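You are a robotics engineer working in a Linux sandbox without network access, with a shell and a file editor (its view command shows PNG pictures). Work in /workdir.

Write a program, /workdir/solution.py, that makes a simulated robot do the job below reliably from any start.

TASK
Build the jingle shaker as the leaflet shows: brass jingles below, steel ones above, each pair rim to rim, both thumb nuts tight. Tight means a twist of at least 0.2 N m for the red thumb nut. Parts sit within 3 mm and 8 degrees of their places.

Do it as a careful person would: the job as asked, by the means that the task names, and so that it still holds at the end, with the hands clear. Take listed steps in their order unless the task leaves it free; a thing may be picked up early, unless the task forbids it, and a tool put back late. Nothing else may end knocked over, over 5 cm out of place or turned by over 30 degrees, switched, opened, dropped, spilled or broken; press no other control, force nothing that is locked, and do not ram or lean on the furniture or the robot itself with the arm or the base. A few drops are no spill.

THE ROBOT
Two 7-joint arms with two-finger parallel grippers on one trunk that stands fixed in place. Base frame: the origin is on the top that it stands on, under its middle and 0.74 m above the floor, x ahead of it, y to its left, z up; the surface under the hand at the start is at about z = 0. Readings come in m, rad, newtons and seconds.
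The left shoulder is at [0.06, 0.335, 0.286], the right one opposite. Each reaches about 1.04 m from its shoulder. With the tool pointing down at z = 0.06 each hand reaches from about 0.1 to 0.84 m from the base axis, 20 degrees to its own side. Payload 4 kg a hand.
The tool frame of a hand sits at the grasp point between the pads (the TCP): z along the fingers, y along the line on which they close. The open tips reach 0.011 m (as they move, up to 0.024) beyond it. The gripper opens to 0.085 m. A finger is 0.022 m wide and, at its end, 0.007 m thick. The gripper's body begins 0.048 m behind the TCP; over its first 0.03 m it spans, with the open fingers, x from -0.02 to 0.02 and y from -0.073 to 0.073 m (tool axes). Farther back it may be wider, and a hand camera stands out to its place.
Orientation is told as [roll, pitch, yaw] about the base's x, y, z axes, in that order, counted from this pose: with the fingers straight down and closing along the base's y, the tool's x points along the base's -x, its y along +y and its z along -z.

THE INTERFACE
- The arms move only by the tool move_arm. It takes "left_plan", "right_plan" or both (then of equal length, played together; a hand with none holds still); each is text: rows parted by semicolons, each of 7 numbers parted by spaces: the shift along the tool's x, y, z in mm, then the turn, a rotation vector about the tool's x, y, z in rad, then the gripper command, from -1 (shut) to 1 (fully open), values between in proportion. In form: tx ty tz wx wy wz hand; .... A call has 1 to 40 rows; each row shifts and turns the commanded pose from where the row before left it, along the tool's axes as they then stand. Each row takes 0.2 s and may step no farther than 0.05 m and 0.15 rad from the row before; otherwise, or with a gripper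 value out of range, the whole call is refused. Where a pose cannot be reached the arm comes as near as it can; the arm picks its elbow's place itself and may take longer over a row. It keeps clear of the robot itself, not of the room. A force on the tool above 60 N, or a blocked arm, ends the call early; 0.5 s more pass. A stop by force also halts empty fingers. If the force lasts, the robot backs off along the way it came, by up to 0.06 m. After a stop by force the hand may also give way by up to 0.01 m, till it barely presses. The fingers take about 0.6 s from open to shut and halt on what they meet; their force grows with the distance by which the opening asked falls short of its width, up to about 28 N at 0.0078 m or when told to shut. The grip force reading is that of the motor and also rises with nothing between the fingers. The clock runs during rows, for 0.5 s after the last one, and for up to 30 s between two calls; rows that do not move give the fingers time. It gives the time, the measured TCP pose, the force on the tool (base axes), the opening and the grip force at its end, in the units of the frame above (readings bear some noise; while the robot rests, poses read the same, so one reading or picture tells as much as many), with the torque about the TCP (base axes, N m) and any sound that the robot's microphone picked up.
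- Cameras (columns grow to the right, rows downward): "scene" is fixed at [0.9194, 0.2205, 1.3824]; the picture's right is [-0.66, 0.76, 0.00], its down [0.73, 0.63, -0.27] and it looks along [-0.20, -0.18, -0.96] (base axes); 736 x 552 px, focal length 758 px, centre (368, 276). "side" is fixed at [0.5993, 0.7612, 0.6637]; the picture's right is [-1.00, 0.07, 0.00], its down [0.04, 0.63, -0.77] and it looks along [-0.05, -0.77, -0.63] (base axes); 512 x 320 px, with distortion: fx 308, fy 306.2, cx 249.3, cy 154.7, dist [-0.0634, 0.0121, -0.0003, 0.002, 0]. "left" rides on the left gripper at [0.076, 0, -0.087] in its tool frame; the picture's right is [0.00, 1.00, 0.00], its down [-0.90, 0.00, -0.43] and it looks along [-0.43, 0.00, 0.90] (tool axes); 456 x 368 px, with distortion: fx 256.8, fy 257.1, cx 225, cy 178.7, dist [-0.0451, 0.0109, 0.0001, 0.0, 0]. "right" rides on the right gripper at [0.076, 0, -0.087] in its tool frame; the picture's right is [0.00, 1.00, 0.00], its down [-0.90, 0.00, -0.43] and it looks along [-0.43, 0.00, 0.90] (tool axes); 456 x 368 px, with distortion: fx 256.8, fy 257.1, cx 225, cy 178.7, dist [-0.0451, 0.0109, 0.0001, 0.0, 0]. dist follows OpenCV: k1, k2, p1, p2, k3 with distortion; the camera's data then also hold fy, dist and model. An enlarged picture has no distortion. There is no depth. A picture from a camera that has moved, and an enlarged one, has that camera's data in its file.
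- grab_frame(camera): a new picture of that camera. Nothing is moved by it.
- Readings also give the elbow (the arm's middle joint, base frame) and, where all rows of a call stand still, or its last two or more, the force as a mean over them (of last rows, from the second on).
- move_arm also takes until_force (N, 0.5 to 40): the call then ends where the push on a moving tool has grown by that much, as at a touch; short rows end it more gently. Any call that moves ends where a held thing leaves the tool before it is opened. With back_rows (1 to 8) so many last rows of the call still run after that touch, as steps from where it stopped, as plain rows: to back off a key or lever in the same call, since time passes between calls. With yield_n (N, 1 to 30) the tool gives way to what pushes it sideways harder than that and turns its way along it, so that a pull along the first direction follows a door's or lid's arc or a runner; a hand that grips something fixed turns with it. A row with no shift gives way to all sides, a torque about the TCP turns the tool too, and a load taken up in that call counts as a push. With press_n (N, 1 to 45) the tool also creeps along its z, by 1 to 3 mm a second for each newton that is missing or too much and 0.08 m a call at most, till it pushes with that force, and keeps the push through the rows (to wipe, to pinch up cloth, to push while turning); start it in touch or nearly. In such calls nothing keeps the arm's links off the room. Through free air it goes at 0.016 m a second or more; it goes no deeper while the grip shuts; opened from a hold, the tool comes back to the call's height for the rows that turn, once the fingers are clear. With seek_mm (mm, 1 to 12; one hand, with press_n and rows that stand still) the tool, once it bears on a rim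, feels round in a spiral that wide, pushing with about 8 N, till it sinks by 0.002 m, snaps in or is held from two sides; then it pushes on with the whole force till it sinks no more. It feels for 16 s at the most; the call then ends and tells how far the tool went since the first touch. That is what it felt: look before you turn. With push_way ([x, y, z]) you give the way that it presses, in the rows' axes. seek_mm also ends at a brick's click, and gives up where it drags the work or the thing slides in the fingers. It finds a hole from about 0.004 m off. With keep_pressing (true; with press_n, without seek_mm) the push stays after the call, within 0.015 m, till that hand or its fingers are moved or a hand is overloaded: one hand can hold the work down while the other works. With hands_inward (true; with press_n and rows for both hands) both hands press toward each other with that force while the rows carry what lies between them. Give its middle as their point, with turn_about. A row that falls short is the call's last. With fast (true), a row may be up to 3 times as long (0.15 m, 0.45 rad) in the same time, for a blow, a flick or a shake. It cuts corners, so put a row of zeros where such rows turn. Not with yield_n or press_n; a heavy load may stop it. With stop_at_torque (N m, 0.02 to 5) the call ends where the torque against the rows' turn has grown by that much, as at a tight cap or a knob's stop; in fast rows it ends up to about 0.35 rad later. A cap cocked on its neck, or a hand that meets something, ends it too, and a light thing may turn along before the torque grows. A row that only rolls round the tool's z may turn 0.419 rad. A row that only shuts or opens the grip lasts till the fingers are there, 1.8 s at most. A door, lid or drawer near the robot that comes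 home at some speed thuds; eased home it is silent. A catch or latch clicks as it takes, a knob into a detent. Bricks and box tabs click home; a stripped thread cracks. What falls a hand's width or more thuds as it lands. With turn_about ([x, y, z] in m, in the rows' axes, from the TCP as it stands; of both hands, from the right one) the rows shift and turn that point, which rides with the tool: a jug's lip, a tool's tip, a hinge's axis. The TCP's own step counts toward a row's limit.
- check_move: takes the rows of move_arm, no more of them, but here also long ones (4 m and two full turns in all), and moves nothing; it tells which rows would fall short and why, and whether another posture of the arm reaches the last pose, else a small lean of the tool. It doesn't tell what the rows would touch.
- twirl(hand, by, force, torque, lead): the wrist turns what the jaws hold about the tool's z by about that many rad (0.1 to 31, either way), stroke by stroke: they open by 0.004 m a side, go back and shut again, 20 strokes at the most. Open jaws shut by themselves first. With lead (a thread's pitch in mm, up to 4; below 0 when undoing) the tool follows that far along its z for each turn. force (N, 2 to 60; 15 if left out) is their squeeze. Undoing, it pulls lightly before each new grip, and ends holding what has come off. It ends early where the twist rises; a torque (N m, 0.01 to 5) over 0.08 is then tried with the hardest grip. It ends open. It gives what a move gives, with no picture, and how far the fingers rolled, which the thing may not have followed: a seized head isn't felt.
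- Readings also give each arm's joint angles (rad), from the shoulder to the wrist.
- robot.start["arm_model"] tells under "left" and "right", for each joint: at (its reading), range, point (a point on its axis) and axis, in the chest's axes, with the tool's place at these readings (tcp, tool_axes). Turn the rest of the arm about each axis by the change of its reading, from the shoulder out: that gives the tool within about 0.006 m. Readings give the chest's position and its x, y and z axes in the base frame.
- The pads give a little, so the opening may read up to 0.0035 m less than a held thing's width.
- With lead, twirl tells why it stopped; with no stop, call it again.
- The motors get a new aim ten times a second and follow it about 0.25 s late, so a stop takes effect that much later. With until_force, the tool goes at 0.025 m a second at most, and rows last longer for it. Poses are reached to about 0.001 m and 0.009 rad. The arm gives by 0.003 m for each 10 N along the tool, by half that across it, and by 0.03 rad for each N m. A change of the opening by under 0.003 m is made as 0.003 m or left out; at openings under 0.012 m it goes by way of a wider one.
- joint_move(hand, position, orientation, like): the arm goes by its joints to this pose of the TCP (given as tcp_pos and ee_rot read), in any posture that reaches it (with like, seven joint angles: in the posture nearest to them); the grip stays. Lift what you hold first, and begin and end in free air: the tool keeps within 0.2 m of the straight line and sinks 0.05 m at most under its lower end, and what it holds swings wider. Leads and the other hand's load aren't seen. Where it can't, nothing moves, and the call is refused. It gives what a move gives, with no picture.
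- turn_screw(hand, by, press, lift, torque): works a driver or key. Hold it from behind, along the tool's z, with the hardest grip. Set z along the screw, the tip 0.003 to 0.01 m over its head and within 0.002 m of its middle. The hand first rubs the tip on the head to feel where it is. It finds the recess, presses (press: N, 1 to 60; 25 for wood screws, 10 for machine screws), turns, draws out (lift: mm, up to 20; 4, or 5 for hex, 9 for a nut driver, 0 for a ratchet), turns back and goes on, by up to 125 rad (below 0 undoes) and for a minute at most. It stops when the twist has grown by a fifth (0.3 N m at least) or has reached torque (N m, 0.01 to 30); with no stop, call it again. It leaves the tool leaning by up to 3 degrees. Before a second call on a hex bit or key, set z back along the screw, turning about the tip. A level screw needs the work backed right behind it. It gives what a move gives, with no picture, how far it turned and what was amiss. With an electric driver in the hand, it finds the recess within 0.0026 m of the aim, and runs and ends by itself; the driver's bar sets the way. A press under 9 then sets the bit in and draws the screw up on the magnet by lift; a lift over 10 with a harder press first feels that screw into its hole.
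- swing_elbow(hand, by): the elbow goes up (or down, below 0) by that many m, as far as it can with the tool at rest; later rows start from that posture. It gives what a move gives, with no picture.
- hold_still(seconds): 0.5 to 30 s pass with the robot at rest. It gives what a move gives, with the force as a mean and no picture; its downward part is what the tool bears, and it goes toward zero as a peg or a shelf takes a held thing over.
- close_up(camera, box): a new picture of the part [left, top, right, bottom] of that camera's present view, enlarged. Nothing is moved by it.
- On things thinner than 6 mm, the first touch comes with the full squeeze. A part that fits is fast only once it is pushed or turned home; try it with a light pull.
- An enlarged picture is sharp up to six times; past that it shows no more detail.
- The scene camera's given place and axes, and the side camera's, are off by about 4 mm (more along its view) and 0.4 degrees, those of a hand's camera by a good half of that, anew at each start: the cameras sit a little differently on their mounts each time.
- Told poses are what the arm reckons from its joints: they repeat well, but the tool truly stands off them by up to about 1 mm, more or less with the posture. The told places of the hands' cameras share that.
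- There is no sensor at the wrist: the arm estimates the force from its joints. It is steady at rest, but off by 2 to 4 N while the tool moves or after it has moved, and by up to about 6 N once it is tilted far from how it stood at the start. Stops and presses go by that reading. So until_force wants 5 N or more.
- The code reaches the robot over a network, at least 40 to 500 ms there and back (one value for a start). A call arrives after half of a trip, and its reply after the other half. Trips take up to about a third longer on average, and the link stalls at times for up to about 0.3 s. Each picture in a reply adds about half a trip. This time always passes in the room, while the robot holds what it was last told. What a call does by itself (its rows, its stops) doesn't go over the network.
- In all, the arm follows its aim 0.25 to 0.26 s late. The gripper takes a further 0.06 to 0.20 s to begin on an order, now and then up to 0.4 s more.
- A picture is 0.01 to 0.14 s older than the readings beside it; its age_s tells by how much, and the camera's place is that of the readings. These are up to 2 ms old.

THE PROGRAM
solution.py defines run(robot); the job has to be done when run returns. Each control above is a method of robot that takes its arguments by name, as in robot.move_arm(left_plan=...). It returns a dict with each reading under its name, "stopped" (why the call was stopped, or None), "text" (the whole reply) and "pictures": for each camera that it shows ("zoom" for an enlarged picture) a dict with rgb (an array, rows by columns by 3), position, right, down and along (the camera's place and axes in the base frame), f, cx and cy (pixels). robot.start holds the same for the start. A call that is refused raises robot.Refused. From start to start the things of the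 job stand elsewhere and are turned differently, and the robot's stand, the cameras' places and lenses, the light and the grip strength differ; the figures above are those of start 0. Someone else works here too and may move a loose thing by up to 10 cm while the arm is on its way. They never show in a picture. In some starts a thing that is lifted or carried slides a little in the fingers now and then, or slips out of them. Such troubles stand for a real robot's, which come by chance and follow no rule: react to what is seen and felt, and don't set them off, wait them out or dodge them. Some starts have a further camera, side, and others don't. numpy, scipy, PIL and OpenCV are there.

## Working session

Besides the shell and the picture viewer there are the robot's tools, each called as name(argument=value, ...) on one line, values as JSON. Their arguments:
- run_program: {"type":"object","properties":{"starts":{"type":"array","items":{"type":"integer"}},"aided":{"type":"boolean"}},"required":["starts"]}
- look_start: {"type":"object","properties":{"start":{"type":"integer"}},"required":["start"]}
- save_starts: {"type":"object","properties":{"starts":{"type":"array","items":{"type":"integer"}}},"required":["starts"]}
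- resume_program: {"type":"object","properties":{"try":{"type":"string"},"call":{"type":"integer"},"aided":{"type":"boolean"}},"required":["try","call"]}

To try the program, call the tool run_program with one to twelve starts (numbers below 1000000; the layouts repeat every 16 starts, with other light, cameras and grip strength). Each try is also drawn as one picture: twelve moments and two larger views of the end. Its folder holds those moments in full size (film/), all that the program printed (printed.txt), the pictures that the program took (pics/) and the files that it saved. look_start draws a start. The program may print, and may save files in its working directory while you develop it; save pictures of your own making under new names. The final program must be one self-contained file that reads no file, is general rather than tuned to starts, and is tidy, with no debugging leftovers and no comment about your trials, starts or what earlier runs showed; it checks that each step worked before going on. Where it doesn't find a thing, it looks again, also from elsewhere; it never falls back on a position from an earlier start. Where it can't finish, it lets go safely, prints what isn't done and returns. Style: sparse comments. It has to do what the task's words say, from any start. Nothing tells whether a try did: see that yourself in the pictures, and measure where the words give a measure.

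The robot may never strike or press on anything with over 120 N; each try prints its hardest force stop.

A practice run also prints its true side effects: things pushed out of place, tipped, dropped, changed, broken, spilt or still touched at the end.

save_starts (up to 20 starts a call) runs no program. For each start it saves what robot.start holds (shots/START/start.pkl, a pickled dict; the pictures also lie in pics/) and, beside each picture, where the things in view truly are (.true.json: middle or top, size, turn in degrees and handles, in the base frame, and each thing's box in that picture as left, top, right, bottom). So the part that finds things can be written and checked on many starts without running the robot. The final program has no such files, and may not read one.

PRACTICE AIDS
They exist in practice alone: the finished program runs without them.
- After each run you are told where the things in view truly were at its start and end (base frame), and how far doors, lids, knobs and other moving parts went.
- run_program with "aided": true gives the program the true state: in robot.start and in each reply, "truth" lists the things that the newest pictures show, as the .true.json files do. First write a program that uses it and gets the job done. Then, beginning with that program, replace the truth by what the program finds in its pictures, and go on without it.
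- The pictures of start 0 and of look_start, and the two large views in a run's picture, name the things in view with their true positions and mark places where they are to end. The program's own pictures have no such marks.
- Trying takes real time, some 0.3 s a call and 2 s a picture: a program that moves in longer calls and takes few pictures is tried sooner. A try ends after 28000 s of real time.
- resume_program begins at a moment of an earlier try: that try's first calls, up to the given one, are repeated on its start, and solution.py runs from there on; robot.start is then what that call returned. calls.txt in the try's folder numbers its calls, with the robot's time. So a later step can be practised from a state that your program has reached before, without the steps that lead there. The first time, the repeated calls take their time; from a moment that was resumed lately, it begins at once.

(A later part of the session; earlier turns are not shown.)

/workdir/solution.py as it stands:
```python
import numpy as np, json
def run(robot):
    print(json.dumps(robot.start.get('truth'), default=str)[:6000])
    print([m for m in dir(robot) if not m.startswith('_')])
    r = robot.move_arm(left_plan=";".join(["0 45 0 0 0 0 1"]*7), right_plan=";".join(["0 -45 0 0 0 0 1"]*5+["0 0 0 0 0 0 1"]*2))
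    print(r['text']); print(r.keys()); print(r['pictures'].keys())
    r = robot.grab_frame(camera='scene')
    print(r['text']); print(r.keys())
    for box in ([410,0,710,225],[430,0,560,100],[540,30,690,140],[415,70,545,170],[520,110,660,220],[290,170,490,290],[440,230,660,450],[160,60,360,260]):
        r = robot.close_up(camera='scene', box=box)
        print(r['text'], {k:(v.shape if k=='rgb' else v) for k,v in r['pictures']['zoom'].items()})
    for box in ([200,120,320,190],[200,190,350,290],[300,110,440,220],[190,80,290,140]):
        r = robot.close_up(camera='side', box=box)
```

```bash
cd /workdir; cat > mont.py <<'EOF'
import sys, numpy as np
from PIL import Image, ImageDraw
def mont(files, out, cols=2, scale=1.0):
    ims=[Image.open(f).convert('RGB') for f in files]
    ims=[i.resize((int(i.width*scale),int(i.height*scale)),Image.LANCZOS) for i in ims]
    w=max(i.width for i in ims); h=max(i.height for i in ims)
    rows=(len(ims)+cols-1)//cols
    M=Image.new('RGB',(w*cols,h*rows))
    for k,i in enumerate(ims):
        ImageDraw.Draw(i).text((3,3),files[k].split('/')[-1],fill=(255,0,255))
        M.paste(i,((k%cols)*w,(k//cols)*h))
    M.save(out)
if __name__=='__main__':
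    mont(sys.argv[4:], sys.argv[1], int(sys.argv[2]), float(sys.argv[3]))
EOF
P=runs/002_start0/pics; python3 mont.py /tmp/a.png 2 1 $P/00{4,5,6,7}_zoom.png;  python3 mont.py /tmp/b.png 2 1 $P/00{3,8,9}_zoom.png $P/010_zoom.png; python3 mont.py /tmp/c.png 2 1 $P/01{1,2,3,4}_zoom.png
```

```text
(no output)
```

View /tmp/a.png

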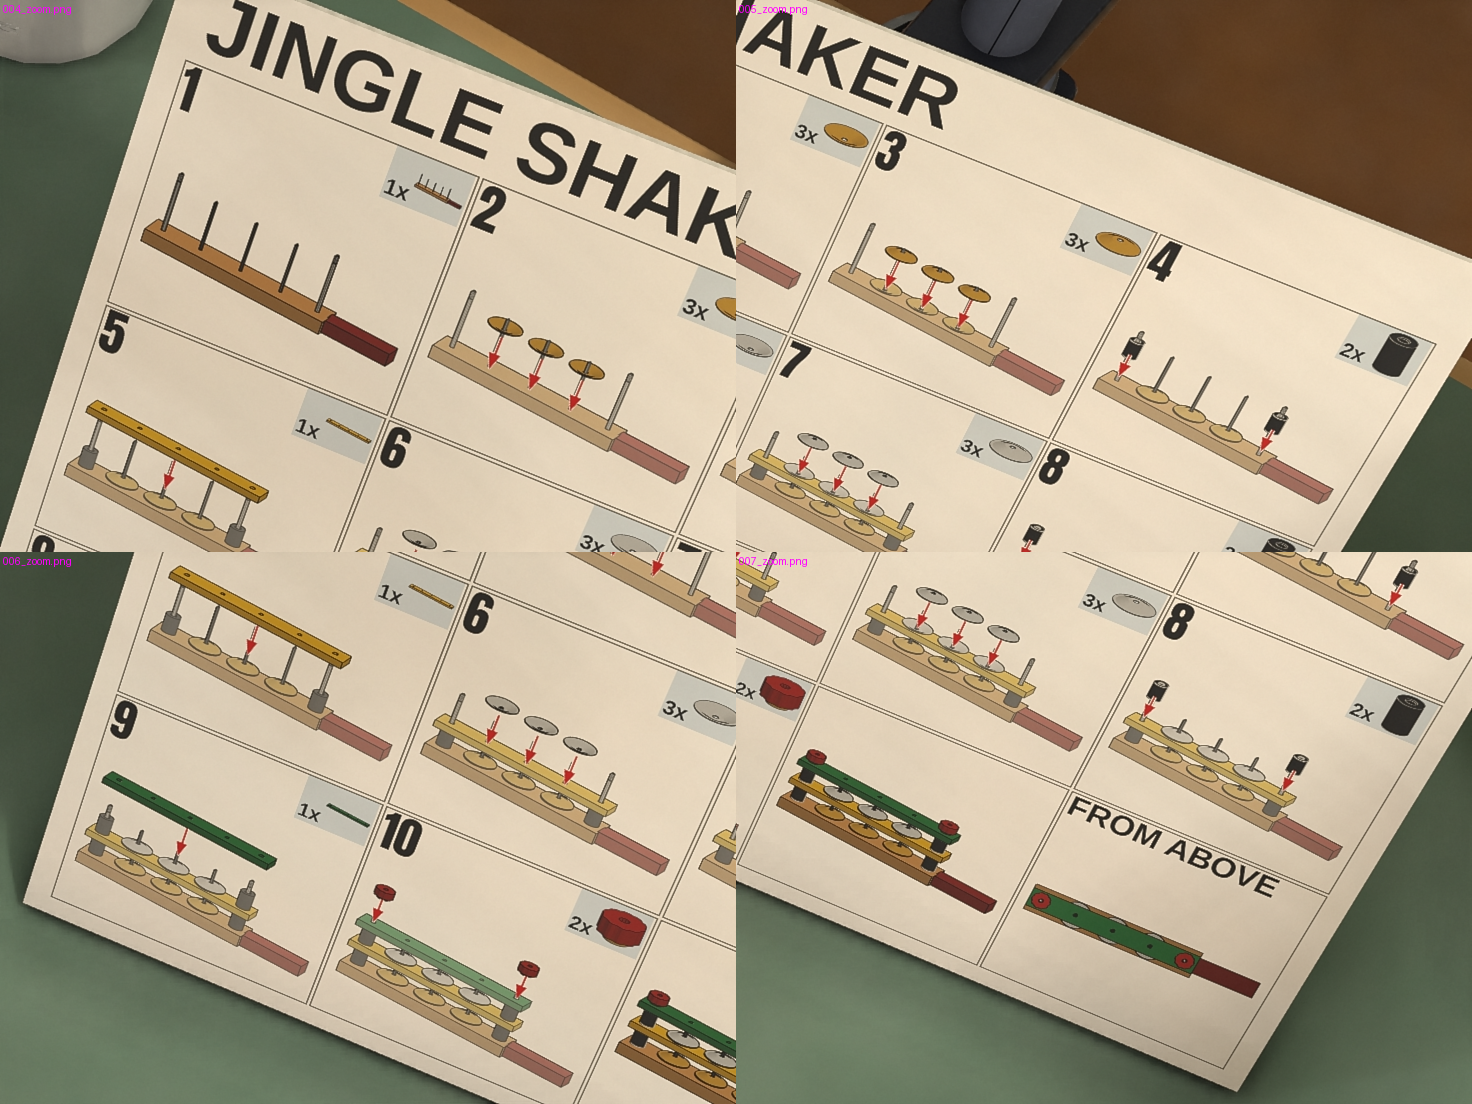

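View /tmp/b.png

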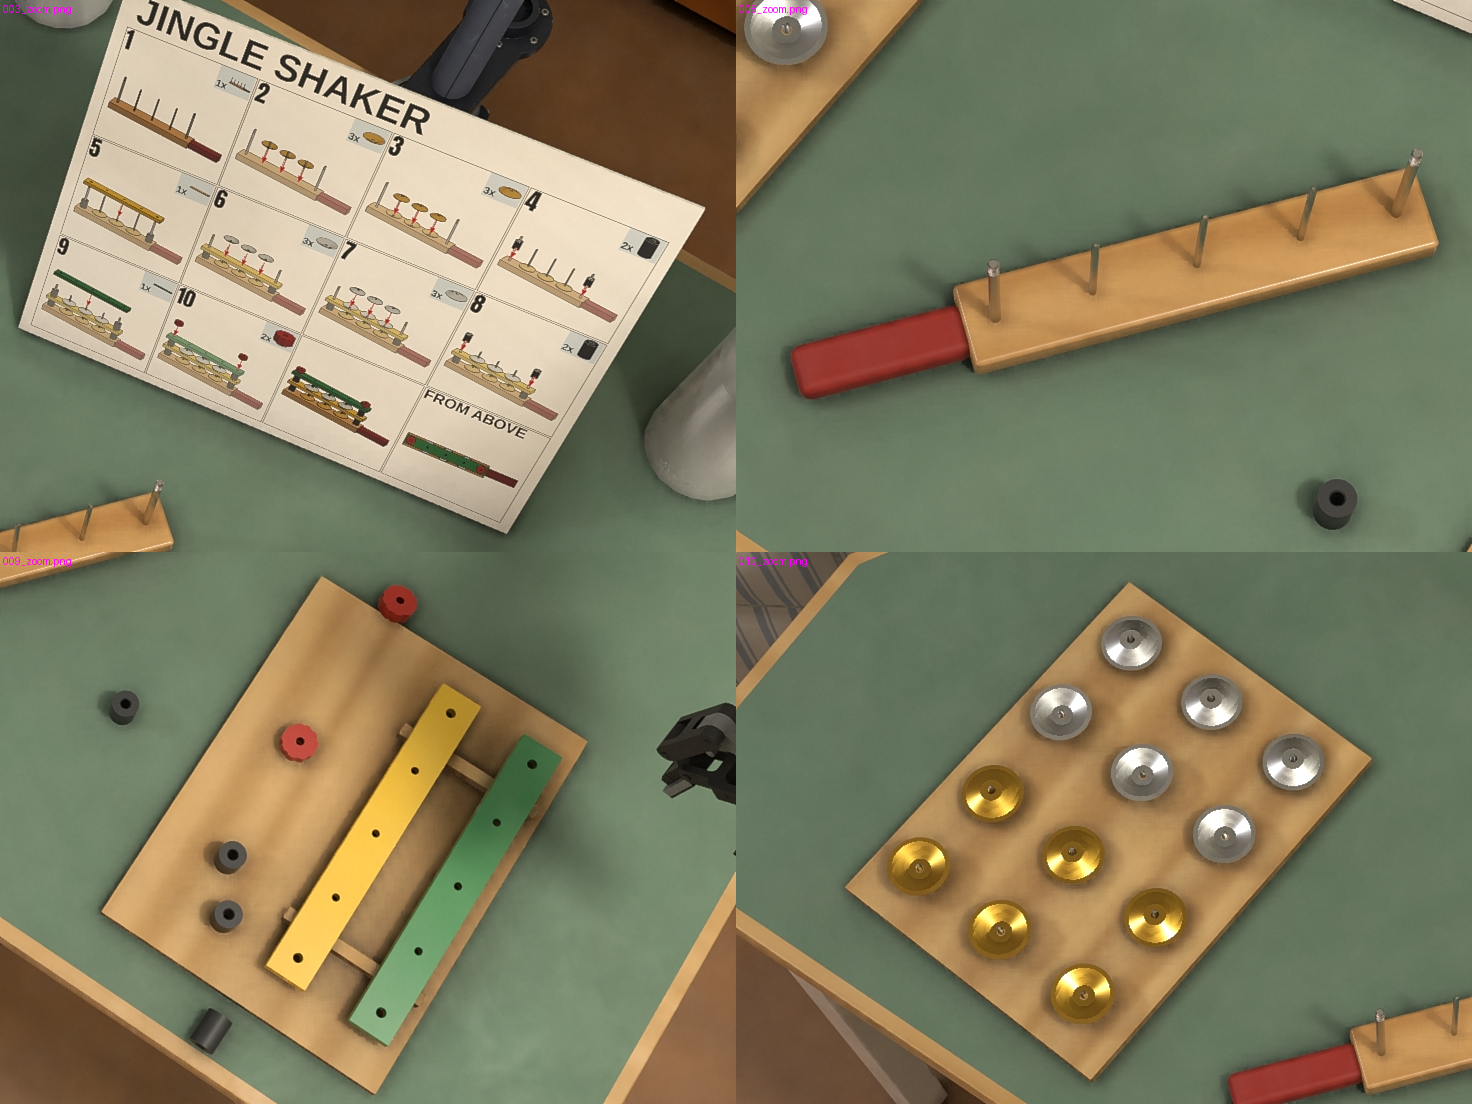

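View /tmp/c.png

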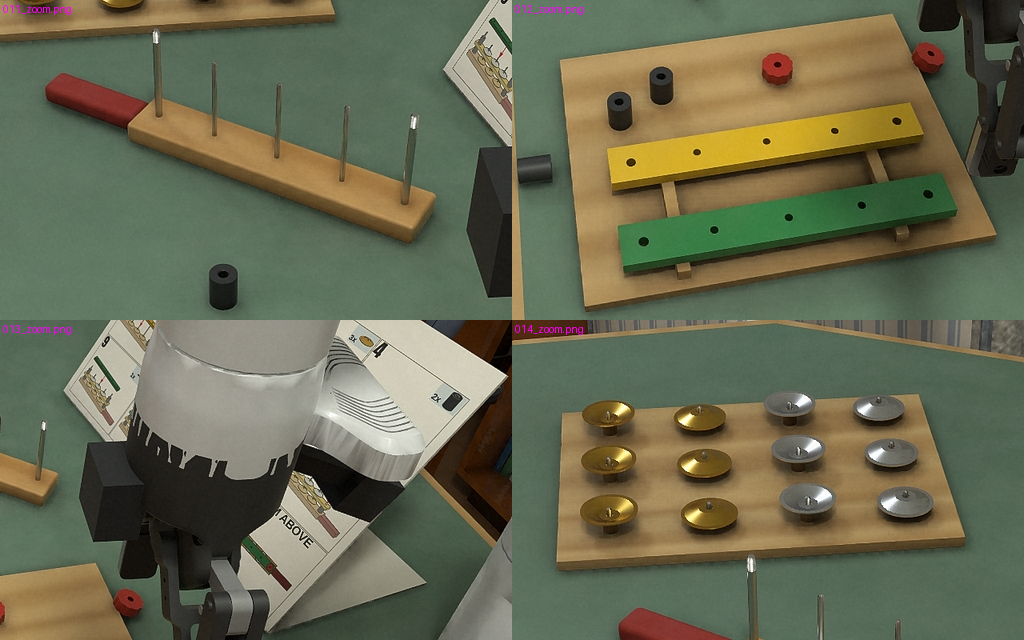

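```bash
cd /workdir; python3 -c "
import pickle, numpy as np
from scipy.spatial.transform import Rotation as Ro
R0=np.diag([-1.,1,-1])
for s in range(16):
    d=pickle.load(open(f'shots/{s}/start.pkl','rb'))
    for h in ('left','right'):
        R=Ro.from_euler('xyz',d[h+'_ee_rot']).as_matrix()@R0
        p=d['pictures'][h]
        am=d['arm_model'][h]
        print(s,h,np.round(R.T@(p['position']-d[h+'_tcp_pos']),4),np.round(R.T@p['along'],4),np.round(R.T@p['right'],4),p['cx'],p['cy'],p['dist'], d[h+'_joint angles'])
"
cat > lib0.py <<'EOF'
import numpy as np, json, os, pickle
from scipy.spatial.transform import Rotation as Rot
R0=np.diag([-1.,1,-1])
def down(yaw, pitch=0.0):
    return Rot.from_euler('z',yaw).as_matrix()@Rot.from_euler('y',pitch).as_matrix()@R0
class Arm:
    def __init__(s, robot, name):
        s.r=robot; s.n=name; s.read(robot.start); s.cp=s.p.copy(); s.cR=s.R.copy(); s.g=1.0
    def read(s,d):
        s.d=d
        s.p=np.array(d[s.n+'_tcp_pos']); s.R=Rot.from_euler('xyz',d[s.n+'_ee_rot']).as_matrix()@R0
        s.F=np.array(d[s.n+'_contact_force']); s.w=d[s.n+'_width']
    def rows(s,p,R=None,g=None,step=0.04,astep=0.14):
        R=s.cR if R is None else R
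        if g is not None: s.g=g
        p=np.array(p,float)
        rv=Rot.from_matrix(s.cR.T@R).as_rotvec()
        n=int(max(1,np.ceil(np.linalg.norm(p-s.cp)/step),np.ceil(np.linalg.norm(rv)/astep)))
        out=[]; d=(p-s.cp)/n; Rk=s.cR
        for k in range(n):
            t=Rk.T@d*1000
            out.append("%.3f %.3f %.3f %.5f %.5f %.5f %.4f"%(*t,*(rv/n),s.g))
            Rk=Rk@Rot.from_rotvec(rv/n).as_matrix()
        s.cp=p; s.cR=R
        return out
    def go(s,p,R=None,g=None,hold=0,step=0.04,**kw):
        rows=s.rows(p,R,g,step)+["0 0 0 0 0 0 %.4f"%s.g]*hold
        for i in range(0,len(rows),40):
            d=s.r.move_arm(**{s.n+'_plan':";".join(rows[i:i+40])},**kw)
        s.read(d)
        print(s.n,'t',d['t'],'err mm',np.round((s.p-s.cp)*1000,1),'rot',np.round(Rot.from_matrix(s.R@s.cR.T).as_rotvec(),4),'F',s.F,'w',s.w,d[s.n+'_grip_force'],'q',d[s.n+'_joint angles'],d['stopped'],[v for k,v in d.items() if k.startswith(s.n+' joints allow')], d.get('sound'))
        return d
    def look(s):
        s.pic=s.r.grab_frame(camera=s.n)['pictures'][s.n]
        return s.pic
    def zoom(s,P,z):
        c=s.pic; v=np.array(P)-c['position']
        u=c['cx']+c['f']*(v@c['right'])/(v@c['along']); w=c['cy']+c['f']*(v@c['down'])/(v@c['along'])
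        a,b=228/z,184/z
        u=np.clip(u,a,456-a); w=np.clip(w,b,368-b)
        d=s.r.close_up(camera=s.n,box=[u-a,w-b,u+a,w+b])
        print('zoom',[round(x,1) for x in (u-a,w-b,u+a,w+b)],{k:v for k,v in d['pictures']['zoom'].items() if k in('f','cx','cy','fy')})
        return d['pictures']['zoom']
EOF
cat lib0.py > solution.py; cat >> solution.py <<'EOF'
def run(robot):
    print(os.getcwd(), os.listdir('.'), os.path.exists('/workdir/lib0.py'))
    L=Arm(robot,'left'); R=Arm(robot,'right')
    L.go([0.45,0.3,0.25])
    for P in ([0.69,-0.266,0.025],[0.614,-0.269,0.021],[0.538,-0.272,0.025],[0.462,-0.275,0.021]):
        R.go([P[0],P[1],0.12],down(0)); R.go([P[0],P[1],0.065],down(0),hold=2)
        R.look(); R.zoom(P,3.5)
    R.go([0.462,-0.275,0.16]); R.go([0.462,-0.275,0.16],g=-1,hold=3); R.look()
    R.go([0.462,-0.275,0.16],g=0.035,hold=3); R.look()
    R.go([0.462,-0.275,0.16],g=1,hold=3); R.look()
    a=np.radians(-34); u=np.array([np.cos(a),np.sin(a),0]); c=np.array([0.533,-0.049,0])-0.045*u
    R.go(c+[0,0,0.2],down(a),hold=2); R.look()
    R.go(c+[0,0,0.13],down(a),hold=2); R.look(); R.zoom(c+[0,0,0.09],6);  R.zoom(c+[0,0,0.06],2)
    R.go(c+0.107*u+[0,0,0.13],down(a),hold=2); R.look(); R.zoom(c+0.107*u+[0,0,0.1],6)
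    R.go([0.45,-0.3,0.25],down(0))
    for P in ([0.548,0.11,0.02],[0.50,0.24,0.02],[0.37,0.21,0.01],[0.71,0.32,0.01],[0.506,0.308,0.031]):
        L.go([P[0],P[1],0.15],down(0)); L.go([P[0],P[1],0.08],down(0),hold=2)
        L.look(); L.zoom(P,3); L.go([P[0],P[1],0.15],down(0))
EOF
```

```text
0 left [ 0.075   0.0001 -0.0871] [-4.303e-01  3.000e-04  9.027e-01] [8.e-04 1.e+00 0.e+00] 225.0 178.7 [-0.0451  0.0109  0.0001  0.      0.    ] [0.007, 0.365, -0.637, 1.576, 0.223, 1.276, 2.464]
0 right [ 0.0767 -0.0001 -0.0869] [-4.311e-01  4.000e-04  9.023e-01] [1.5e-03 1.0e+00 3.0e-04] 225.0 178.7 [-0.0451  0.0109  0.0001  0.      0.    ] [-0.024, 0.339, -0.67, 1.501, 0.211, 1.375, 2.485]
1 left [ 0.0748  0.0001 -0.0872] [-4.294e-01 -6.000e-04  9.031e-01] [1.e-04 1.e+00 7.e-04] 225.0 178.7 [-0.0451  0.0109  0.0001  0.      0.    ] [-0.354, 0.478, -0.871, 1.532, 0.374, 1.306, 2.583]
1 right [ 0.0765 -0.0001 -0.0867] [-0.4296 -0.0011  0.9031] [-5.e-04  1.e+00  1.e-03] 225.0 178.7 [-0.0451  0.0109  0.0001  0.      0.    ] [-0.513, 0.522, -1.168, 1.414, 0.478, 1.51, 2.508]
2 left [ 0.0747  0.0002 -0.0869] [-4.283e-01 -5.000e-04  9.037e-01] [3.e-04 1.e+00 7.e-04] 225.0 178.7 [-0.0451  0.0109  0.0001  0.      0.    ] [0.042, 0.279, -0.546, 1.386, 0.145, 1.515, 2.564]
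2 right [ 0.0762 -0.0002 -0.0871] [-4.286e-01 -7.000e-04  9.036e-01] [3.e-04 1.e+00 8.e-04] 225.0 178.7 [-0.0451  0.0109  0.0001  0.      0.    ] [-0.077, 0.311, -0.691, 1.504, 0.199, 1.396, 2.515]
3 left [ 0.075  -0.0001 -0.0868] [-0.4311 -0.0016  0.9023] [-2.8e-03  1.0e+00  4.0e-04] 225.0 178.7 [-0.0451  0.0109  0.0001  0.      0.    ] [0.012, 0.38, -0.639, 1.593, 0.236, 1.246, 2.45]
3 right [ 0.0766 -0.0003 -0.0867] [-4.303e-01 -4.000e-04  9.028e-01] [-2.e-03  1.e+00 -4.e-04] 225.0 178.7 [-0.0451  0.0109  0.0001  0.      0.    ] [-0.702, 0.696, -1.428, 1.653, 0.698, 1.415, 2.328]
4 left [ 0.0751  0.     -0.0872] [-0.4312 -0.      0.9023] [0.002 1.    0.001] 225.0 178.7 [-0.0451  0.0109  0.0001  0.      0.    ] [0.227, 0.374, -0.442, 1.398, 0.159, 1.403, 2.473]
4 right [ 0.0764 -0.0003 -0.0869] [-4.302e-01 -5.000e-04  9.028e-01] [0.0017 1.     0.0014] 225.0 178.7 [-0.0451  0.0109  0.0001  0.      0.    ] [-0.613, 0.564, -1.306, 1.461, 0.543, 1.522, 2.464]
5 left [ 0.0749  0.0001 -0.0871] [-4.292e-01  7.000e-04  9.032e-01] [ 2.e-04  1.e+00 -6.e-04] 225.0 178.7 [-0.0451  0.0109  0.0001  0.      0.    ] [0.024, 0.37, -0.674, 1.435, 0.23, 1.417, 2.44]
5 right [ 0.0766 -0.0002 -0.0867] [-0.4296  0.0014  0.903 ] [ 7.0e-04  1.0e+00 -1.2e-03] 225.0 178.7 [-0.0451  0.0109  0.0001  0.      0.    ] [-0.346, 0.503, -0.85, 1.595, 0.394, 1.225, 2.564]
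6 left [ 0.0747  0.0002 -0.0873] [-0.4285  0.0012  0.9035] [-9.0e-04  1.0e+00 -1.7e-03] 225.0 178.7 [-0.0451  0.0109  0.0001  0.      0.    ] [-0.168, 0.593, -0.836, 1.452, 0.447, 1.292, 2.435]
6 right [ 0.0767  0.     -0.0866] [-4.288e-01  7.000e-04  9.034e-01] [-0.0011  1.     -0.0014] 225.0 178.7 [-0.0451  0.0109  0.0001  0.      0.    ] [2.073, -0.536, 1.278, 1.759, 0.511, 1.553, 2.292]
7 left [ 0.0746  0.     -0.0875] [-4.292e-01 -6.000e-04  9.032e-01] [0.0012 1.     0.0013] 225.0 178.7 [-0.0451  0.0109  0.0001  0.      0.    ] [0.04, 0.298, -0.545, 1.497, 0.155, 1.388, 2.548]
7 right [ 0.0764 -0.0001 -0.087 ] [-4.295e-01 -7.000e-04  9.031e-01] [-2.e-04  1.e+00  7.e-04] 225.0 178.7 [-0.0451  0.0109  0.0001  0.      0.    ] [-0.538, 0.583, -1.196, 1.546, 0.55, 1.388, 2.438]
8 left [ 0.0749 -0.0001 -0.0873] [-0.432   0.0013  0.9018] [ 1.0e-04  1.0e+00 -1.4e-03] 225.0 178.7 [-0.0451  0.0109  0.0001  0.      0.    ] [-0.04, 0.318, -0.606, 1.642, 0.188, 1.243, 2.538]
8 right [ 0.0768 -0.0003 -0.0866] [-0.4324  0.0021  0.9016] [ 0.002   1.     -0.0012] 225.0 178.7 [-0.0451  0.0109  0.0001  0.      0.    ] [-0.166, 0.326, -0.784, 1.578, 0.236, 1.335, 2.494]
9 left [ 0.0746 -0.0001 -0.0871] [-0.4304  0.      0.9027] [7.e-04 1.e+00 3.e-04] 225.0 178.7 [-0.0451  0.0109  0.0001  0.      0.    ] [-0.384, 0.574, -1.031, 1.515, 0.501, 1.337, 2.449]
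9 right [ 0.0765 -0.0002 -0.0866] [-0.431  -0.001   0.9024] [-1.e-03  1.e+00  7.e-04] 225.0 178.7 [-0.0451  0.0109  0.0001  0.      0.    ] [-0.044, 0.325, -0.684, 1.47, 0.206, 1.421, 2.496]
10 left [ 0.0747  0.     -0.0876] [-4.284e-01 -5.000e-04  9.036e-01] [2.e-04 1.e+00 6.e-04] 225.0 178.7 [-0.0451  0.0109  0.0001  0.      0.    ] [-0.127, 0.208, -0.541, 1.738, 0.113, 1.227, 2.7]
10 right [ 0.0765 -0.0003 -0.087 ] [-4.287e-01  5.000e-04  9.035e-01] [ 7.e-04  1.e+00 -1.e-04] 225.0 178.7 [-0.0451  0.0109  0.0001  0.      0.    ] [-0.037, 0.356, -0.688, 1.552, 0.23, 1.318, 2.463]
11 left [ 0.0749  0.0003 -0.0873] [-4.304e-01 -1.000e-04  9.027e-01] [8.e-04 1.e+00 6.e-04] 225.0 178.7 [-0.0451  0.0109  0.0001  0.      0.    ] [-0.183, 0.304, -0.78, 1.571, 0.216, 1.358, 2.524]
11 right [ 0.0764 -0.0003 -0.0868] [-4.313e-01  1.000e-04  9.022e-01] [-1.e-04  1.e+00 -2.e-04] 225.0 178.7 [-0.0451  0.0109  0.0001  0.      0.    ] [-0.588, 0.571, -1.082, 1.485, 0.506, 1.389, 2.621]
12 left [ 0.0751  0.0003 -0.0872] [-4.302e-01  6.000e-04  9.028e-01] [ 7.e-04  1.e+00 -3.e-04] 225.0 178.7 [-0.0451  0.0109  0.0001  0.      0.    ] [0.319, 0.407, -0.365, 1.393, 0.145, 1.37, 2.456]
12 right [ 0.0766 -0.0007 -0.0869] [-0.4306  0.0012  0.9025] [ 1.e-03  1.e+00 -8.e-04] 225.0 178.7 [-0.0451  0.0109  0.0001  0.      0.    ] [-0.635, 0.532, -1.293, 1.449, 0.511, 1.538, 2.505]
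13 left [ 0.075   0.0003 -0.0874] [-4.306e-01 -5.000e-04  9.026e-01] [1.e-04 1.e+00 6.e-04] 225.0 178.7 [-0.0451  0.0109  0.0001  0.      0.    ] [-0.017, 0.349, -0.684, 1.466, 0.22, 1.405, 2.466]
13 right [ 0.0764 -0.0005 -0.0871] [-4.302e-01  7.000e-04  9.028e-01] [ 1.4e-03  1.0e+00 -1.0e-04] 225.0 178.7 [-0.0451  0.0109  0.0001  0.      0.    ] [-0.489, 0.538, -1.136, 1.464, 0.487, 1.447, 2.491]
14 left [ 0.075  0.    -0.087] [-4.290e-01  3.000e-04  9.034e-01] [9.e-04 1.e+00 1.e-04] 225.0 178.7 [-0.0451  0.0109  0.0001  0.      0.    ] [0.031, 0.298, -0.572, 1.424, 0.161, 1.466, 2.539]
14 right [ 0.0767 -0.0001 -0.0869] [-4.288e-01 -3.000e-04  9.034e-01] [1.e-04 1.e+00 4.e-04] 225.0 178.7 [-0.0451  0.0109  0.0001  0.      0.    ] [-0.016, 0.387, -0.726, 1.487, 0.26, 1.367, 2.416]
15 left [ 0.0747  0.0001 -0.0871] [-4.294e-01  9.000e-04  9.032e-01] [ 1.e-04  1.e+00 -9.e-04] 225.0 178.7 [-0.0451  0.0109  0.0001  0.      0.    ] [0.106, 0.435, -0.592, 1.574, 0.255, 1.208, 2.395]
15 right [ 0.0765  0.     -0.0871] [-4.298e-01  9.000e-04  9.030e-01] [ 1.e-04  1.e+00 -1.e-03] 225.0 178.7 [-0.0451  0.0109  0.0001  0.      0.    ] [-0.698, 0.634, -1.431, 1.548, 0.628, 1.506, 2.395]
```

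run_program(starts=[0], aided=true)

```text
start 0: the program ran to its end; ended at 58 s after 59 calls; force stops 0; side effects: none; picture: runs/003_start0/film.png
truly, at the start (base frame, m): shaker frame middle [0.533, -0.049, 0.051], turned -34.0 degrees; brass jingle middle [0.696, -0.418, 0.025], turned -178.0 degrees; brass jingle middle [0.693, -0.342, 0.025], turned -178.0 degrees; brass jingle middle [0.69, -0.266, 0.025], turned -178.0 degrees; brass jingle middle [0.62, -0.421, 0.021], turned -178.0 degrees; brass jingle middle [0.617, -0.345, 0.021], turned -178.0 degrees; brass jingle middle [0.614, -0.269, 0.021], turned -178.0 degrees; shaker spacer middle [0.548, 0.11, 0.013], turned 4.0 degrees; shaker spacer middle [0.622, 0.264, 0.022], turned -173.0 degrees; yellow shaker rail middle [0.506, 0.308, 0.026], turned -173.0 degrees; steel jingle middle [0.544, -0.424, 0.025], turned -178.0 degrees; steel jingle middle [0.541, -0.348, 0.025], turned -178.0 degrees; steel jingle middle [0.538, -0.272, 0.025], turned -178.0 degrees; steel jingle middle [0.468, -0.427, 0.021], turned -178.0 degrees; steel jingle middle [0.465, -0.351, 0.021], turned -178.0 degrees; steel jingle middle [0.462, -0.275, 0.021], turned -178.0 degrees
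truly, at the end (base frame, m): shaker frame middle [0.533, -0.049, 0.051], turned -34.0 degrees; brass jingle middle [0.696, -0.418, 0.025], turned -178.0 degrees; brass jingle middle [0.693, -0.342, 0.025], turned -178.0 degrees; brass jingle middle [0.69, -0.266, 0.025], turned -178.0 degrees; brass jingle middle [0.62, -0.421, 0.021], turned -178.0 degrees; brass jingle middle [0.617, -0.345, 0.021], turned -178.0 degrees; brass jingle middle [0.614, -0.269, 0.021], turned -178.0 degrees; shaker spacer middle [0.548, 0.11, 0.013], turned 4.0 degrees; shaker spacer middle [0.622, 0.264, 0.022], turned -173.0 degrees; yellow shaker rail middle [0.506, 0.308, 0.026], turned -173.0 degrees; steel jingle middle [0.544, -0.424, 0.025], turned -178.0 degrees; steel jingle middle [0.541, -0.348, 0.025], turned -178.0 degrees; steel jingle middle [0.538, -0.272, 0.025], turned -178.0 degrees; steel jingle middle [0.468, -0.427, 0.021], turned -178.0 degrees; steel jingle middle [0.465, -0.351, 0.021], turned -178.0 degrees; steel jingle middle [0.462, -0.275, 0.021], turned -178.0 degrees
  0.1] w 0.0851 0.1 q [-0.169, 0.571, -0.55, 1.73, 0.353, 0.941, 2.62] None [[1.047, -6.283]] None
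left t 41.2 err mm [-0.3 -0.5 -0.2] rot [0.    0.    0.002] F [-1.3  0.9  2.2] w 0.0851 0.0 q [-0.108, 0.679, -0.466, 1.799, 0.421, 0.763, 2.562] None [[1.047, -6.283]] None
zoom [np.float64(149.5), np.float64(124.1), np.float64(301.5), np.float64(246.7)] {'f': 764.9, 'cx': 226.4, 'cy': 166.0}
left t 42.8 err mm [-0.5 -0.5 -0.4] rot [ 0.    -0.001  0.002] F [-0.6  0.7  0.4] w 0.0851 0.1 q [-0.161, 0.569, -0.539, 1.726, 0.349, 0.942, 2.621] None [[1.047, -6.283]] None
left t 44.4 err mm [-0.5 -0.1 -0.3] rot [ 0.    -0.001  0.002] F [0.3 1.4 1. ] w 0.0851 0.1 q [-0.122, 0.353, -0.618, 2.093, 0.291, 0.777, 2.464] None [[1.745, -6.283]] None
left t 45.8 err mm [-0.9  0.  -0.5] rot [0.    0.    0.002] F [-0.1 -0.3  1.9] w 0.0851 0.1 q [0.009, 0.501, -0.475, 2.183, 0.435, 0.548, 2.33] None [[1.571, -6.283]] None
zoom [np.float64(149.1), np.float64(118.3), np.float64(301.1), np.float64(241.0)] {'f': 765.8, 'cx': 227.7, 'cy': 183.3}
left t 47.4 err mm [-0.4 -0.4 -0.1] rot [ 0.    -0.004  0.002] F [0.7 0.3 0. ] w 0.0851 0.0 q [-0.117, 0.351, -0.614, 2.094, 0.288, 0.775, 2.466] None [[1.745, -6.283]] None
left t 50.0 err mm [-0.2 -0.5 -0.4] rot [-0.002  0.002  0.   ] F [-0.1  1.2  1.4] w 0.0851 0.2 q [-0.148, 1.005, -0.483, 0.82, 0.408, 1.389, 2.937] None [[0.175, -6.283]] None
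left t 51.5 err mm [ 0.6 -1.  -0.1] rot [0.    0.    0.002] F [0.  0.9 1.5] w 0.0851 0.1 q [-0.157, 1.07, -0.468, 0.916, 0.431, 1.236, 2.909] None [[0.175, -6.283]] None
zoom [np.float64(150.1), np.float64(116.7), np.float64(302.1), np.float64(239.3)] {'f': 765.8, 'cx': 224.5, 'cy': 188.2}
left t 53.0 err mm [ 0.4 -1.5  0.1] rot [-0.002  0.     0.   ] F [-0.7  1.3 -1.6] w 0.0851 0.0 q [-0.15, 1.004, -0.485, 0.824, 0.41, 1.388, 2.936] None [[0.175, -6.283]] None
left t 55.0 err mm [ 0.2 -0.5 -0.1] rot [ 0.    -0.002  0.002] F [0.2 1.7 1.2] w 0.0851 0.2 q [-0.318, 0.565, -0.546, 1.733, 0.353, 0.939, 2.772] None [[1.047, -6.283]] None
left t 56.5 err mm [ 0.3 -0.3 -0.2] rot [0.    0.    0.002] F [-0.4  0.4  1.2] w 0.0851 0.1 q [-0.274, 0.681, -0.485, 1.808, 0.438, 0.763, 2.698] None [[0.873, -6.283]] None
zoom [np.float64(149.1), np.float64(132.5), np.float64(301.1), np.float64(255.2)] {'f': 764.4, 'cx': 227.5, 'cy': 140.6}
left t 58.0 err mm [ 0.3 -0.3 -0.4] rot [ 0.    -0.002  0.002] F [-0.2  1.1 -0.4] w 0.0851 0.1 q [-0.328, 0.571, -0.562, 1.733, 0.365, 0.942, 2.759] None [[1.047, -6.283]] None
```

```bash
cd /workdir; head -45 runs/003_start0/printed.txt | cut -c1-220; P=runs/003_start0/pics; ls $P | grep png | tr '\n' ' '; F=($(ls $P/*.png | grep -v 000_)); python3 mont.py /tmp/a.png 4 1 ${F[@]:0:12};  python3 mont.py /tmp/b.png 4 1 ${F[@]:12:16}; cat $P/004_right.json $P/005_zoom.json
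```

```text
/workdir/runs/003_start0 ['.link', 'solution.py', 'printed.txt', 'pics'] True
left t 1.8 err mm [0.1 0.8 0. ] rot [-0.002 -0.    -0.   ] F [-0.8 -0.2  1.2] w 0.0851 0.1 q [-0.377, 0.312, -0.586, 1.737, 0.185, 1.148, 2.878] None [[1.222, -6.283]] None
right t 4.3 err mm [-0.1 -1.   0.2] rot [0.002 0.004 0.002] F [0.2 0.8 0.4] w 0.0851 0.2 q [-0.103, 0.991, -0.513, 0.969, 0.442, 1.278, 2.81] None [[6.283, -0.349]] None
right t 5.8 err mm [ 0.  -0.7  0.2] rot [0.002 0.    0.002] F [0.4 0.9 0.4] w 0.0851 0.0 q [-0.103, 1.051, -0.496, 1.03, 0.466, 1.161, 2.787] None [[6.283, -0.349]] None
zoom [np.float64(161.0), np.float64(151.5), np.float64(291.3), np.float64(256.6)] {'f': 893.1, 'cx': 223.9, 'cy': 97.3}
right t 7.7 err mm [-0.4 -0.7  0.5] rot [ 0.002 -0.002  0.002] F [ 2.1  0.5 -0.7] w 0.0851 0.1 q [-0.178, 0.824, -0.538, 1.349, 0.438, 1.086, 2.721] None [[6.283, -0.698]] None
right t 9.1 err mm [-0.1 -0.3  0.5] rot [0.002 0.    0.002] F [ 1.6 -0.4 -0.7] w 0.0851 0.0 q [-0.164, 0.901, -0.51, 1.393, 0.478, 0.972, 2.69] None [[6.283, -0.698]] None
zoom [np.float64(160.2), np.float64(147.2), np.float64(290.5), np.float64(252.3)] {'f': 892.6, 'cx': 226.7, 'cy': 112.5}
right t 11.1 err mm [-0.4 -0.4  0.7] rot [ 0.002 -0.002  0.002] F [ 2.8 -0.1 -0.9] w 0.0851 0.0 q [-0.223, 0.679, -0.543, 1.648, 0.415, 0.932, 2.67] None [[6.283, -0.873]] None
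right t 12.5 err mm [-0.4 -0.3  0.5] rot [0.001 0.002 0.002] F [1.5 0.9 2.2] w 0.0851 0.0 q [-0.195, 0.766, -0.499, 1.695, 0.476, 0.805, 2.62] None [[6.283, -0.873]] None
zoom [np.float64(160.2), np.float64(151.5), np.float64(290.4), np.float64(256.7)] {'f': 893.1, 'cx': 226.9, 'cy': 97.1}
right t 14.2 err mm [-1.1 -0.6  0.6] rot [ 0.    -0.004  0.002] F [ 2.2 -0.7 -0.2] w 0.0851 0.1 q [-0.278, 0.548, -0.583, 1.911, 0.412, 0.799, 2.615] None [[6.283, -1.222]] None
right t 15.7 err mm [-0.2 -0.4 -0.2] rot [0.002 0.002 0.002] F [ 2.1  0.2 -0.3] w 0.0851 0.0 q [-0.222, 0.654, -0.508, 1.958, 0.503, 0.656, 2.538] None [[6.283, -1.047]] None
zoom [np.float64(161.2), np.float64(147.8), np.float64(291.5), np.float64(252.9)] {'f': 892.6, 'cx': 223.1, 'cy': 110.4}
right t 17.6 err mm [-0.1  0.2  0.1] rot [0.002 0.    0.002] F [ 2.2  0.7 -1. ] w 0.0851 0.0 q [-0.309, 0.485, -0.62, 1.852, 0.347, 0.915, 2.672] None [[6.283, -1.222]] None
right t 19.6 err mm [ 0.   0.2 -0.2] rot [0.002 0.    0.002] F [ 2.2  0.6 -1.2] w 0.0 22.6 q [-0.309, 0.487, -0.618, 1.852, 0.347, 0.915, 2.672] None [[6.283, -1.222]] None
right t 21.7 err mm [ 0.   0.2 -0.2] rot [0.002 0.    0.002] F [ 2.1  0.7 -1. ] w 0.0445 0.1 q [-0.309, 0.487, -0.618, 1.852, 0.347, 0.915, 2.672] None [[6.283, -1.222]] None
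right t 23.8 err mm [ 0.   0.2 -0.3] rot [0.002 0.    0.002] F [ 2.1  0.7 -1.1] w 0.0851 0.1 q [-0.309, 0.487, -0.618, 1.852, 0.347, 0.915, 2.672] None [[6.283, -1.222]] None
right t 26.5 err mm [-0.4 -0.4 -0.3] rot [0.0028 0.0005 0.0014] F [ 0.3 -1.1  0. ] w 0.0851 0.1 q [0.353, 0.661, -0.459, 1.342, 0.293, 1.206, 1.717] None [[5.76, -1.745]] None
right t 28.2 err mm [ 0.1 -0.2 -0.1] rot [0.0028 0.0005 0.0014] F [2.7 0.3 0.2] w 0.0851 0.0 q [0.361, 0.74, -0.435, 1.442, 0.335, 1.033, 1.682] None [[5.76, -1.92]] None
zoom [np.float64(187.1), np.float64(172.9), np.float64(263.1), np.float64(234.3)] {'f': 1536.8, 'cx': 227.4, 'cy': 36.8}
zoom [np.float64(111.0), np.float64(88.8), np.float64(339.0), np.float64(272.8)] {'f': 506.5, 'cx': 227.9, 'cy': 181.9}
right t 30.6 err mm [ 0.1 -0.5 -0.4] rot [0.     0.     0.0004] F [ 0.7 -0.2 -0.3] w 0.0851 0.1 q [0.234, 0.833, -0.407, 1.241, 0.33, 1.131, 1.888] None [[5.76, -1.571]] None
zoom [np.float64(188.0), np.float64(182.5), np.float64(264.0), np.float64(243.8)] {'f': 1535.0, 'cx': 222.0, 'cy': -20.2}
right t 33.5 err mm [-0.9 -0.1 -0.3] rot [ 0.002 -0.003  0.   ] F [ 2.3  2.1 -1.3] w 0.0851 0.1 q [-0.454, 0.328, -0.693, 1.742, 0.227, 1.15, 2.836] None [[6.283, -1.222]] None
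left t 35.3 err mm [ 0.5 -0.3 -0.3] rot [0.003 0.004 0.002] F [0.  1.7 0.9] w 0.0851 0.0 q [0.14, 0.74, -0.511, 1.395, 0.379, 1.11, 2.429] None [[1.047, -6.283]] None
left t 36.8 err mm [-0.5 -0.2 -0.2] rot [0.    0.    0.001] F [-1.8  1.9  0.8] w 0.0851 0.2 q [0.164, 0.824, -0.456, 1.478, 0.412, 0.935, 2.402] None [[1.047, -6.283]] None
zoom [np.float64(149.1), np.float64(124.6), np.float64(301.1), np.float64(247.3)] {'f': 764.9, 'cx': 227.7, 'cy': 164.5}
left t 38.3 err mm [-0.3  0.2  0.3] rot [ 0.    -0.002  0.001] F [-0.9  1.7 -1.1] w 0.0851 0.0 q [0.141, 0.733, -0.501, 1.405, 0.37, 1.096, 2.436] None [[1.047, -6.283]] None
left t 39.8 err mm [-0.9 -0.3 -0.4] rot [-0.003 -0.002  0.002] F [-0.8  2.2  0.1] w 0.0851 0.1 q [-0.169, 0.571, -0.55, 1.73, 0.353, 0.941, 2.62] None [[1.047, -6.283]] None
left t 41.2 err mm [-0.3 -0.5 -0.2] rot [0.    0.    0.002] F [-1.3  0.9  2.2] w 0.0851 0.0 q [-0.108, 0.679, -0.466, 1.799, 0.421, 0.763, 2.562] None [[1.047, -6.283]] None
zoom [np.float64(149.5), np.float64(124.1), np.float64(301.5), np.float64(246.7)] {'f': 764.9, 'cx': 226.4, 'cy': 166.0}
left t 42.8 err mm [-0.5 -0.5 -0.4] rot [ 0.    -0.001  0.002] F [-0.6  0.7  0.4] w 0.0851 0.1 q [-0.161, 0.569, -0.539, 1.726, 0.349, 0.942, 2.621] None [[1.047, -6.283]] None
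left t 44.4 err mm [-0.5 -0.1 -0.3] rot [ 0.    -0.001  0.002] F [0.3 1.4 1. ] w 0.0851 0.1 q [-0.122, 0.353, -0.618, 2.093, 0.291, 0.777, 2.464] None [[1.745, -6.283]] None
left t 45.8 err mm [-0.9  0.  -0.5] rot [0.    0.    0.002] F [-0.1 -0.3  1.9] w 0.0851 0.1 q [0.009, 0.501, -0.475, 2.183, 0.435, 0.548, 2.33] None [[1.571, -6.283]] None
zoom [np.float64(149.1), np.float64(118.3), np.float64(301.1), np.float64(241.0)] {'f': 765.8, 'cx': 227.7, 'cy': 183.3}
left t 47.4 err mm [-0.4 -0.4 -0.1] rot [ 0.    -0.004  0.002] F [0.7 0.3 0. ] w 0.0851 0.0 q [-0.117, 0.351, -0.614, 2.094, 0.288, 0.775, 2.466] None [[1.745, -6.283]] None
left t 50.0 err mm [-0.2 -0.5 -0.4] rot [-0.002  0.002  0.   ] F [-0.1  1.2  1.4] w 0.0851 0.2 q [-0.148, 1.005, -0.483, 0.82, 0.408, 1.389, 2.937] None [[0.175, -6.283]] None
left t 51.5 err mm [ 0.6 -1.  -0.1] rot [0.    0.    0.002] F [0.  0.9 1.5] w 0.0851 0.1 q [-0.157, 1.07, -0.468, 0.916, 0.431, 1.236, 2.909] None [[0.175, -6.283]] None
zoom [np.float64(150.1), np.float64(116.7), np.float64(302.1), np.float64(239.3)] {'f': 765.8, 'cx': 224.5, 'cy': 188.2}
left t 53.0 err mm [ 0.4 -1.5  0.1] rot [-0.002  0.     0.   ] F [-0.7  1.3 -1.6] w 0.0851 0.0 q [-0.15, 1.004, -0.485, 0.824, 0.41, 1.388, 2.936] None [[0.175, -6.283]] None
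left t 55.0 err mm [ 0.2 -0.5 -0.1] rot [ 0.    -0.002  0.002] F [0.2 1.7 1.2] w 0.0851 0.2 q [-0.318, 0.565, -0.546, 1.733, 0.353, 0.939, 2.772] None [[1.047, -6.283]] None
left t 56.5 err mm [ 0.3 -0.3 -0.2] rot [0.    0.    0.002] F [-0.4  0.4  1.2] w 0.0851 0.1 q [-0.274, 0.681, -0.485, 1.808, 0.438, 0.763, 2.698] None [[0.873, -6.283]] None
zoom [np.float64(149.1), np.float64(132.5), np.float64(301.1), np.float64(255.2)] {'f': 764.4, 'cx': 227.5, 'cy': 140.6}
left t 58.0 err mm [ 0.3 -0.3 -0.4] rot [ 0.    -0.002  0.002] F [-0.2  1.1 -0.4] w 0.0851 0.1 q [-0.328, 0.571, -0.562, 1.733, 0.365, 0.942, 2.759] None [[1.047, -6.283]] None
000_left.png 000_right.png 000_scene.png 000_side.png 005_right.png 006_zoom.png 009_right.png 010_zoom.png 014_right.png 015_zoom.png 018_right.png 019_zoom.png 023_right.png 025_right.png 028_right.png 030_right.png 032_right.png 033_zoom.png 034_zoom.png 037_right.png 038_zoom.png 043_left.png 044_zoom.png 049_left.png 050_zoom.png 054_left.png 055_zoom.png 060_left.png 061_zoom.png 066_left.png 067_zoom.png cat: runs/003_start0/pics/004_right.json: No such file or directory
cat: runs/003_start0/pics/005_zoom.json: No such file or directory
```

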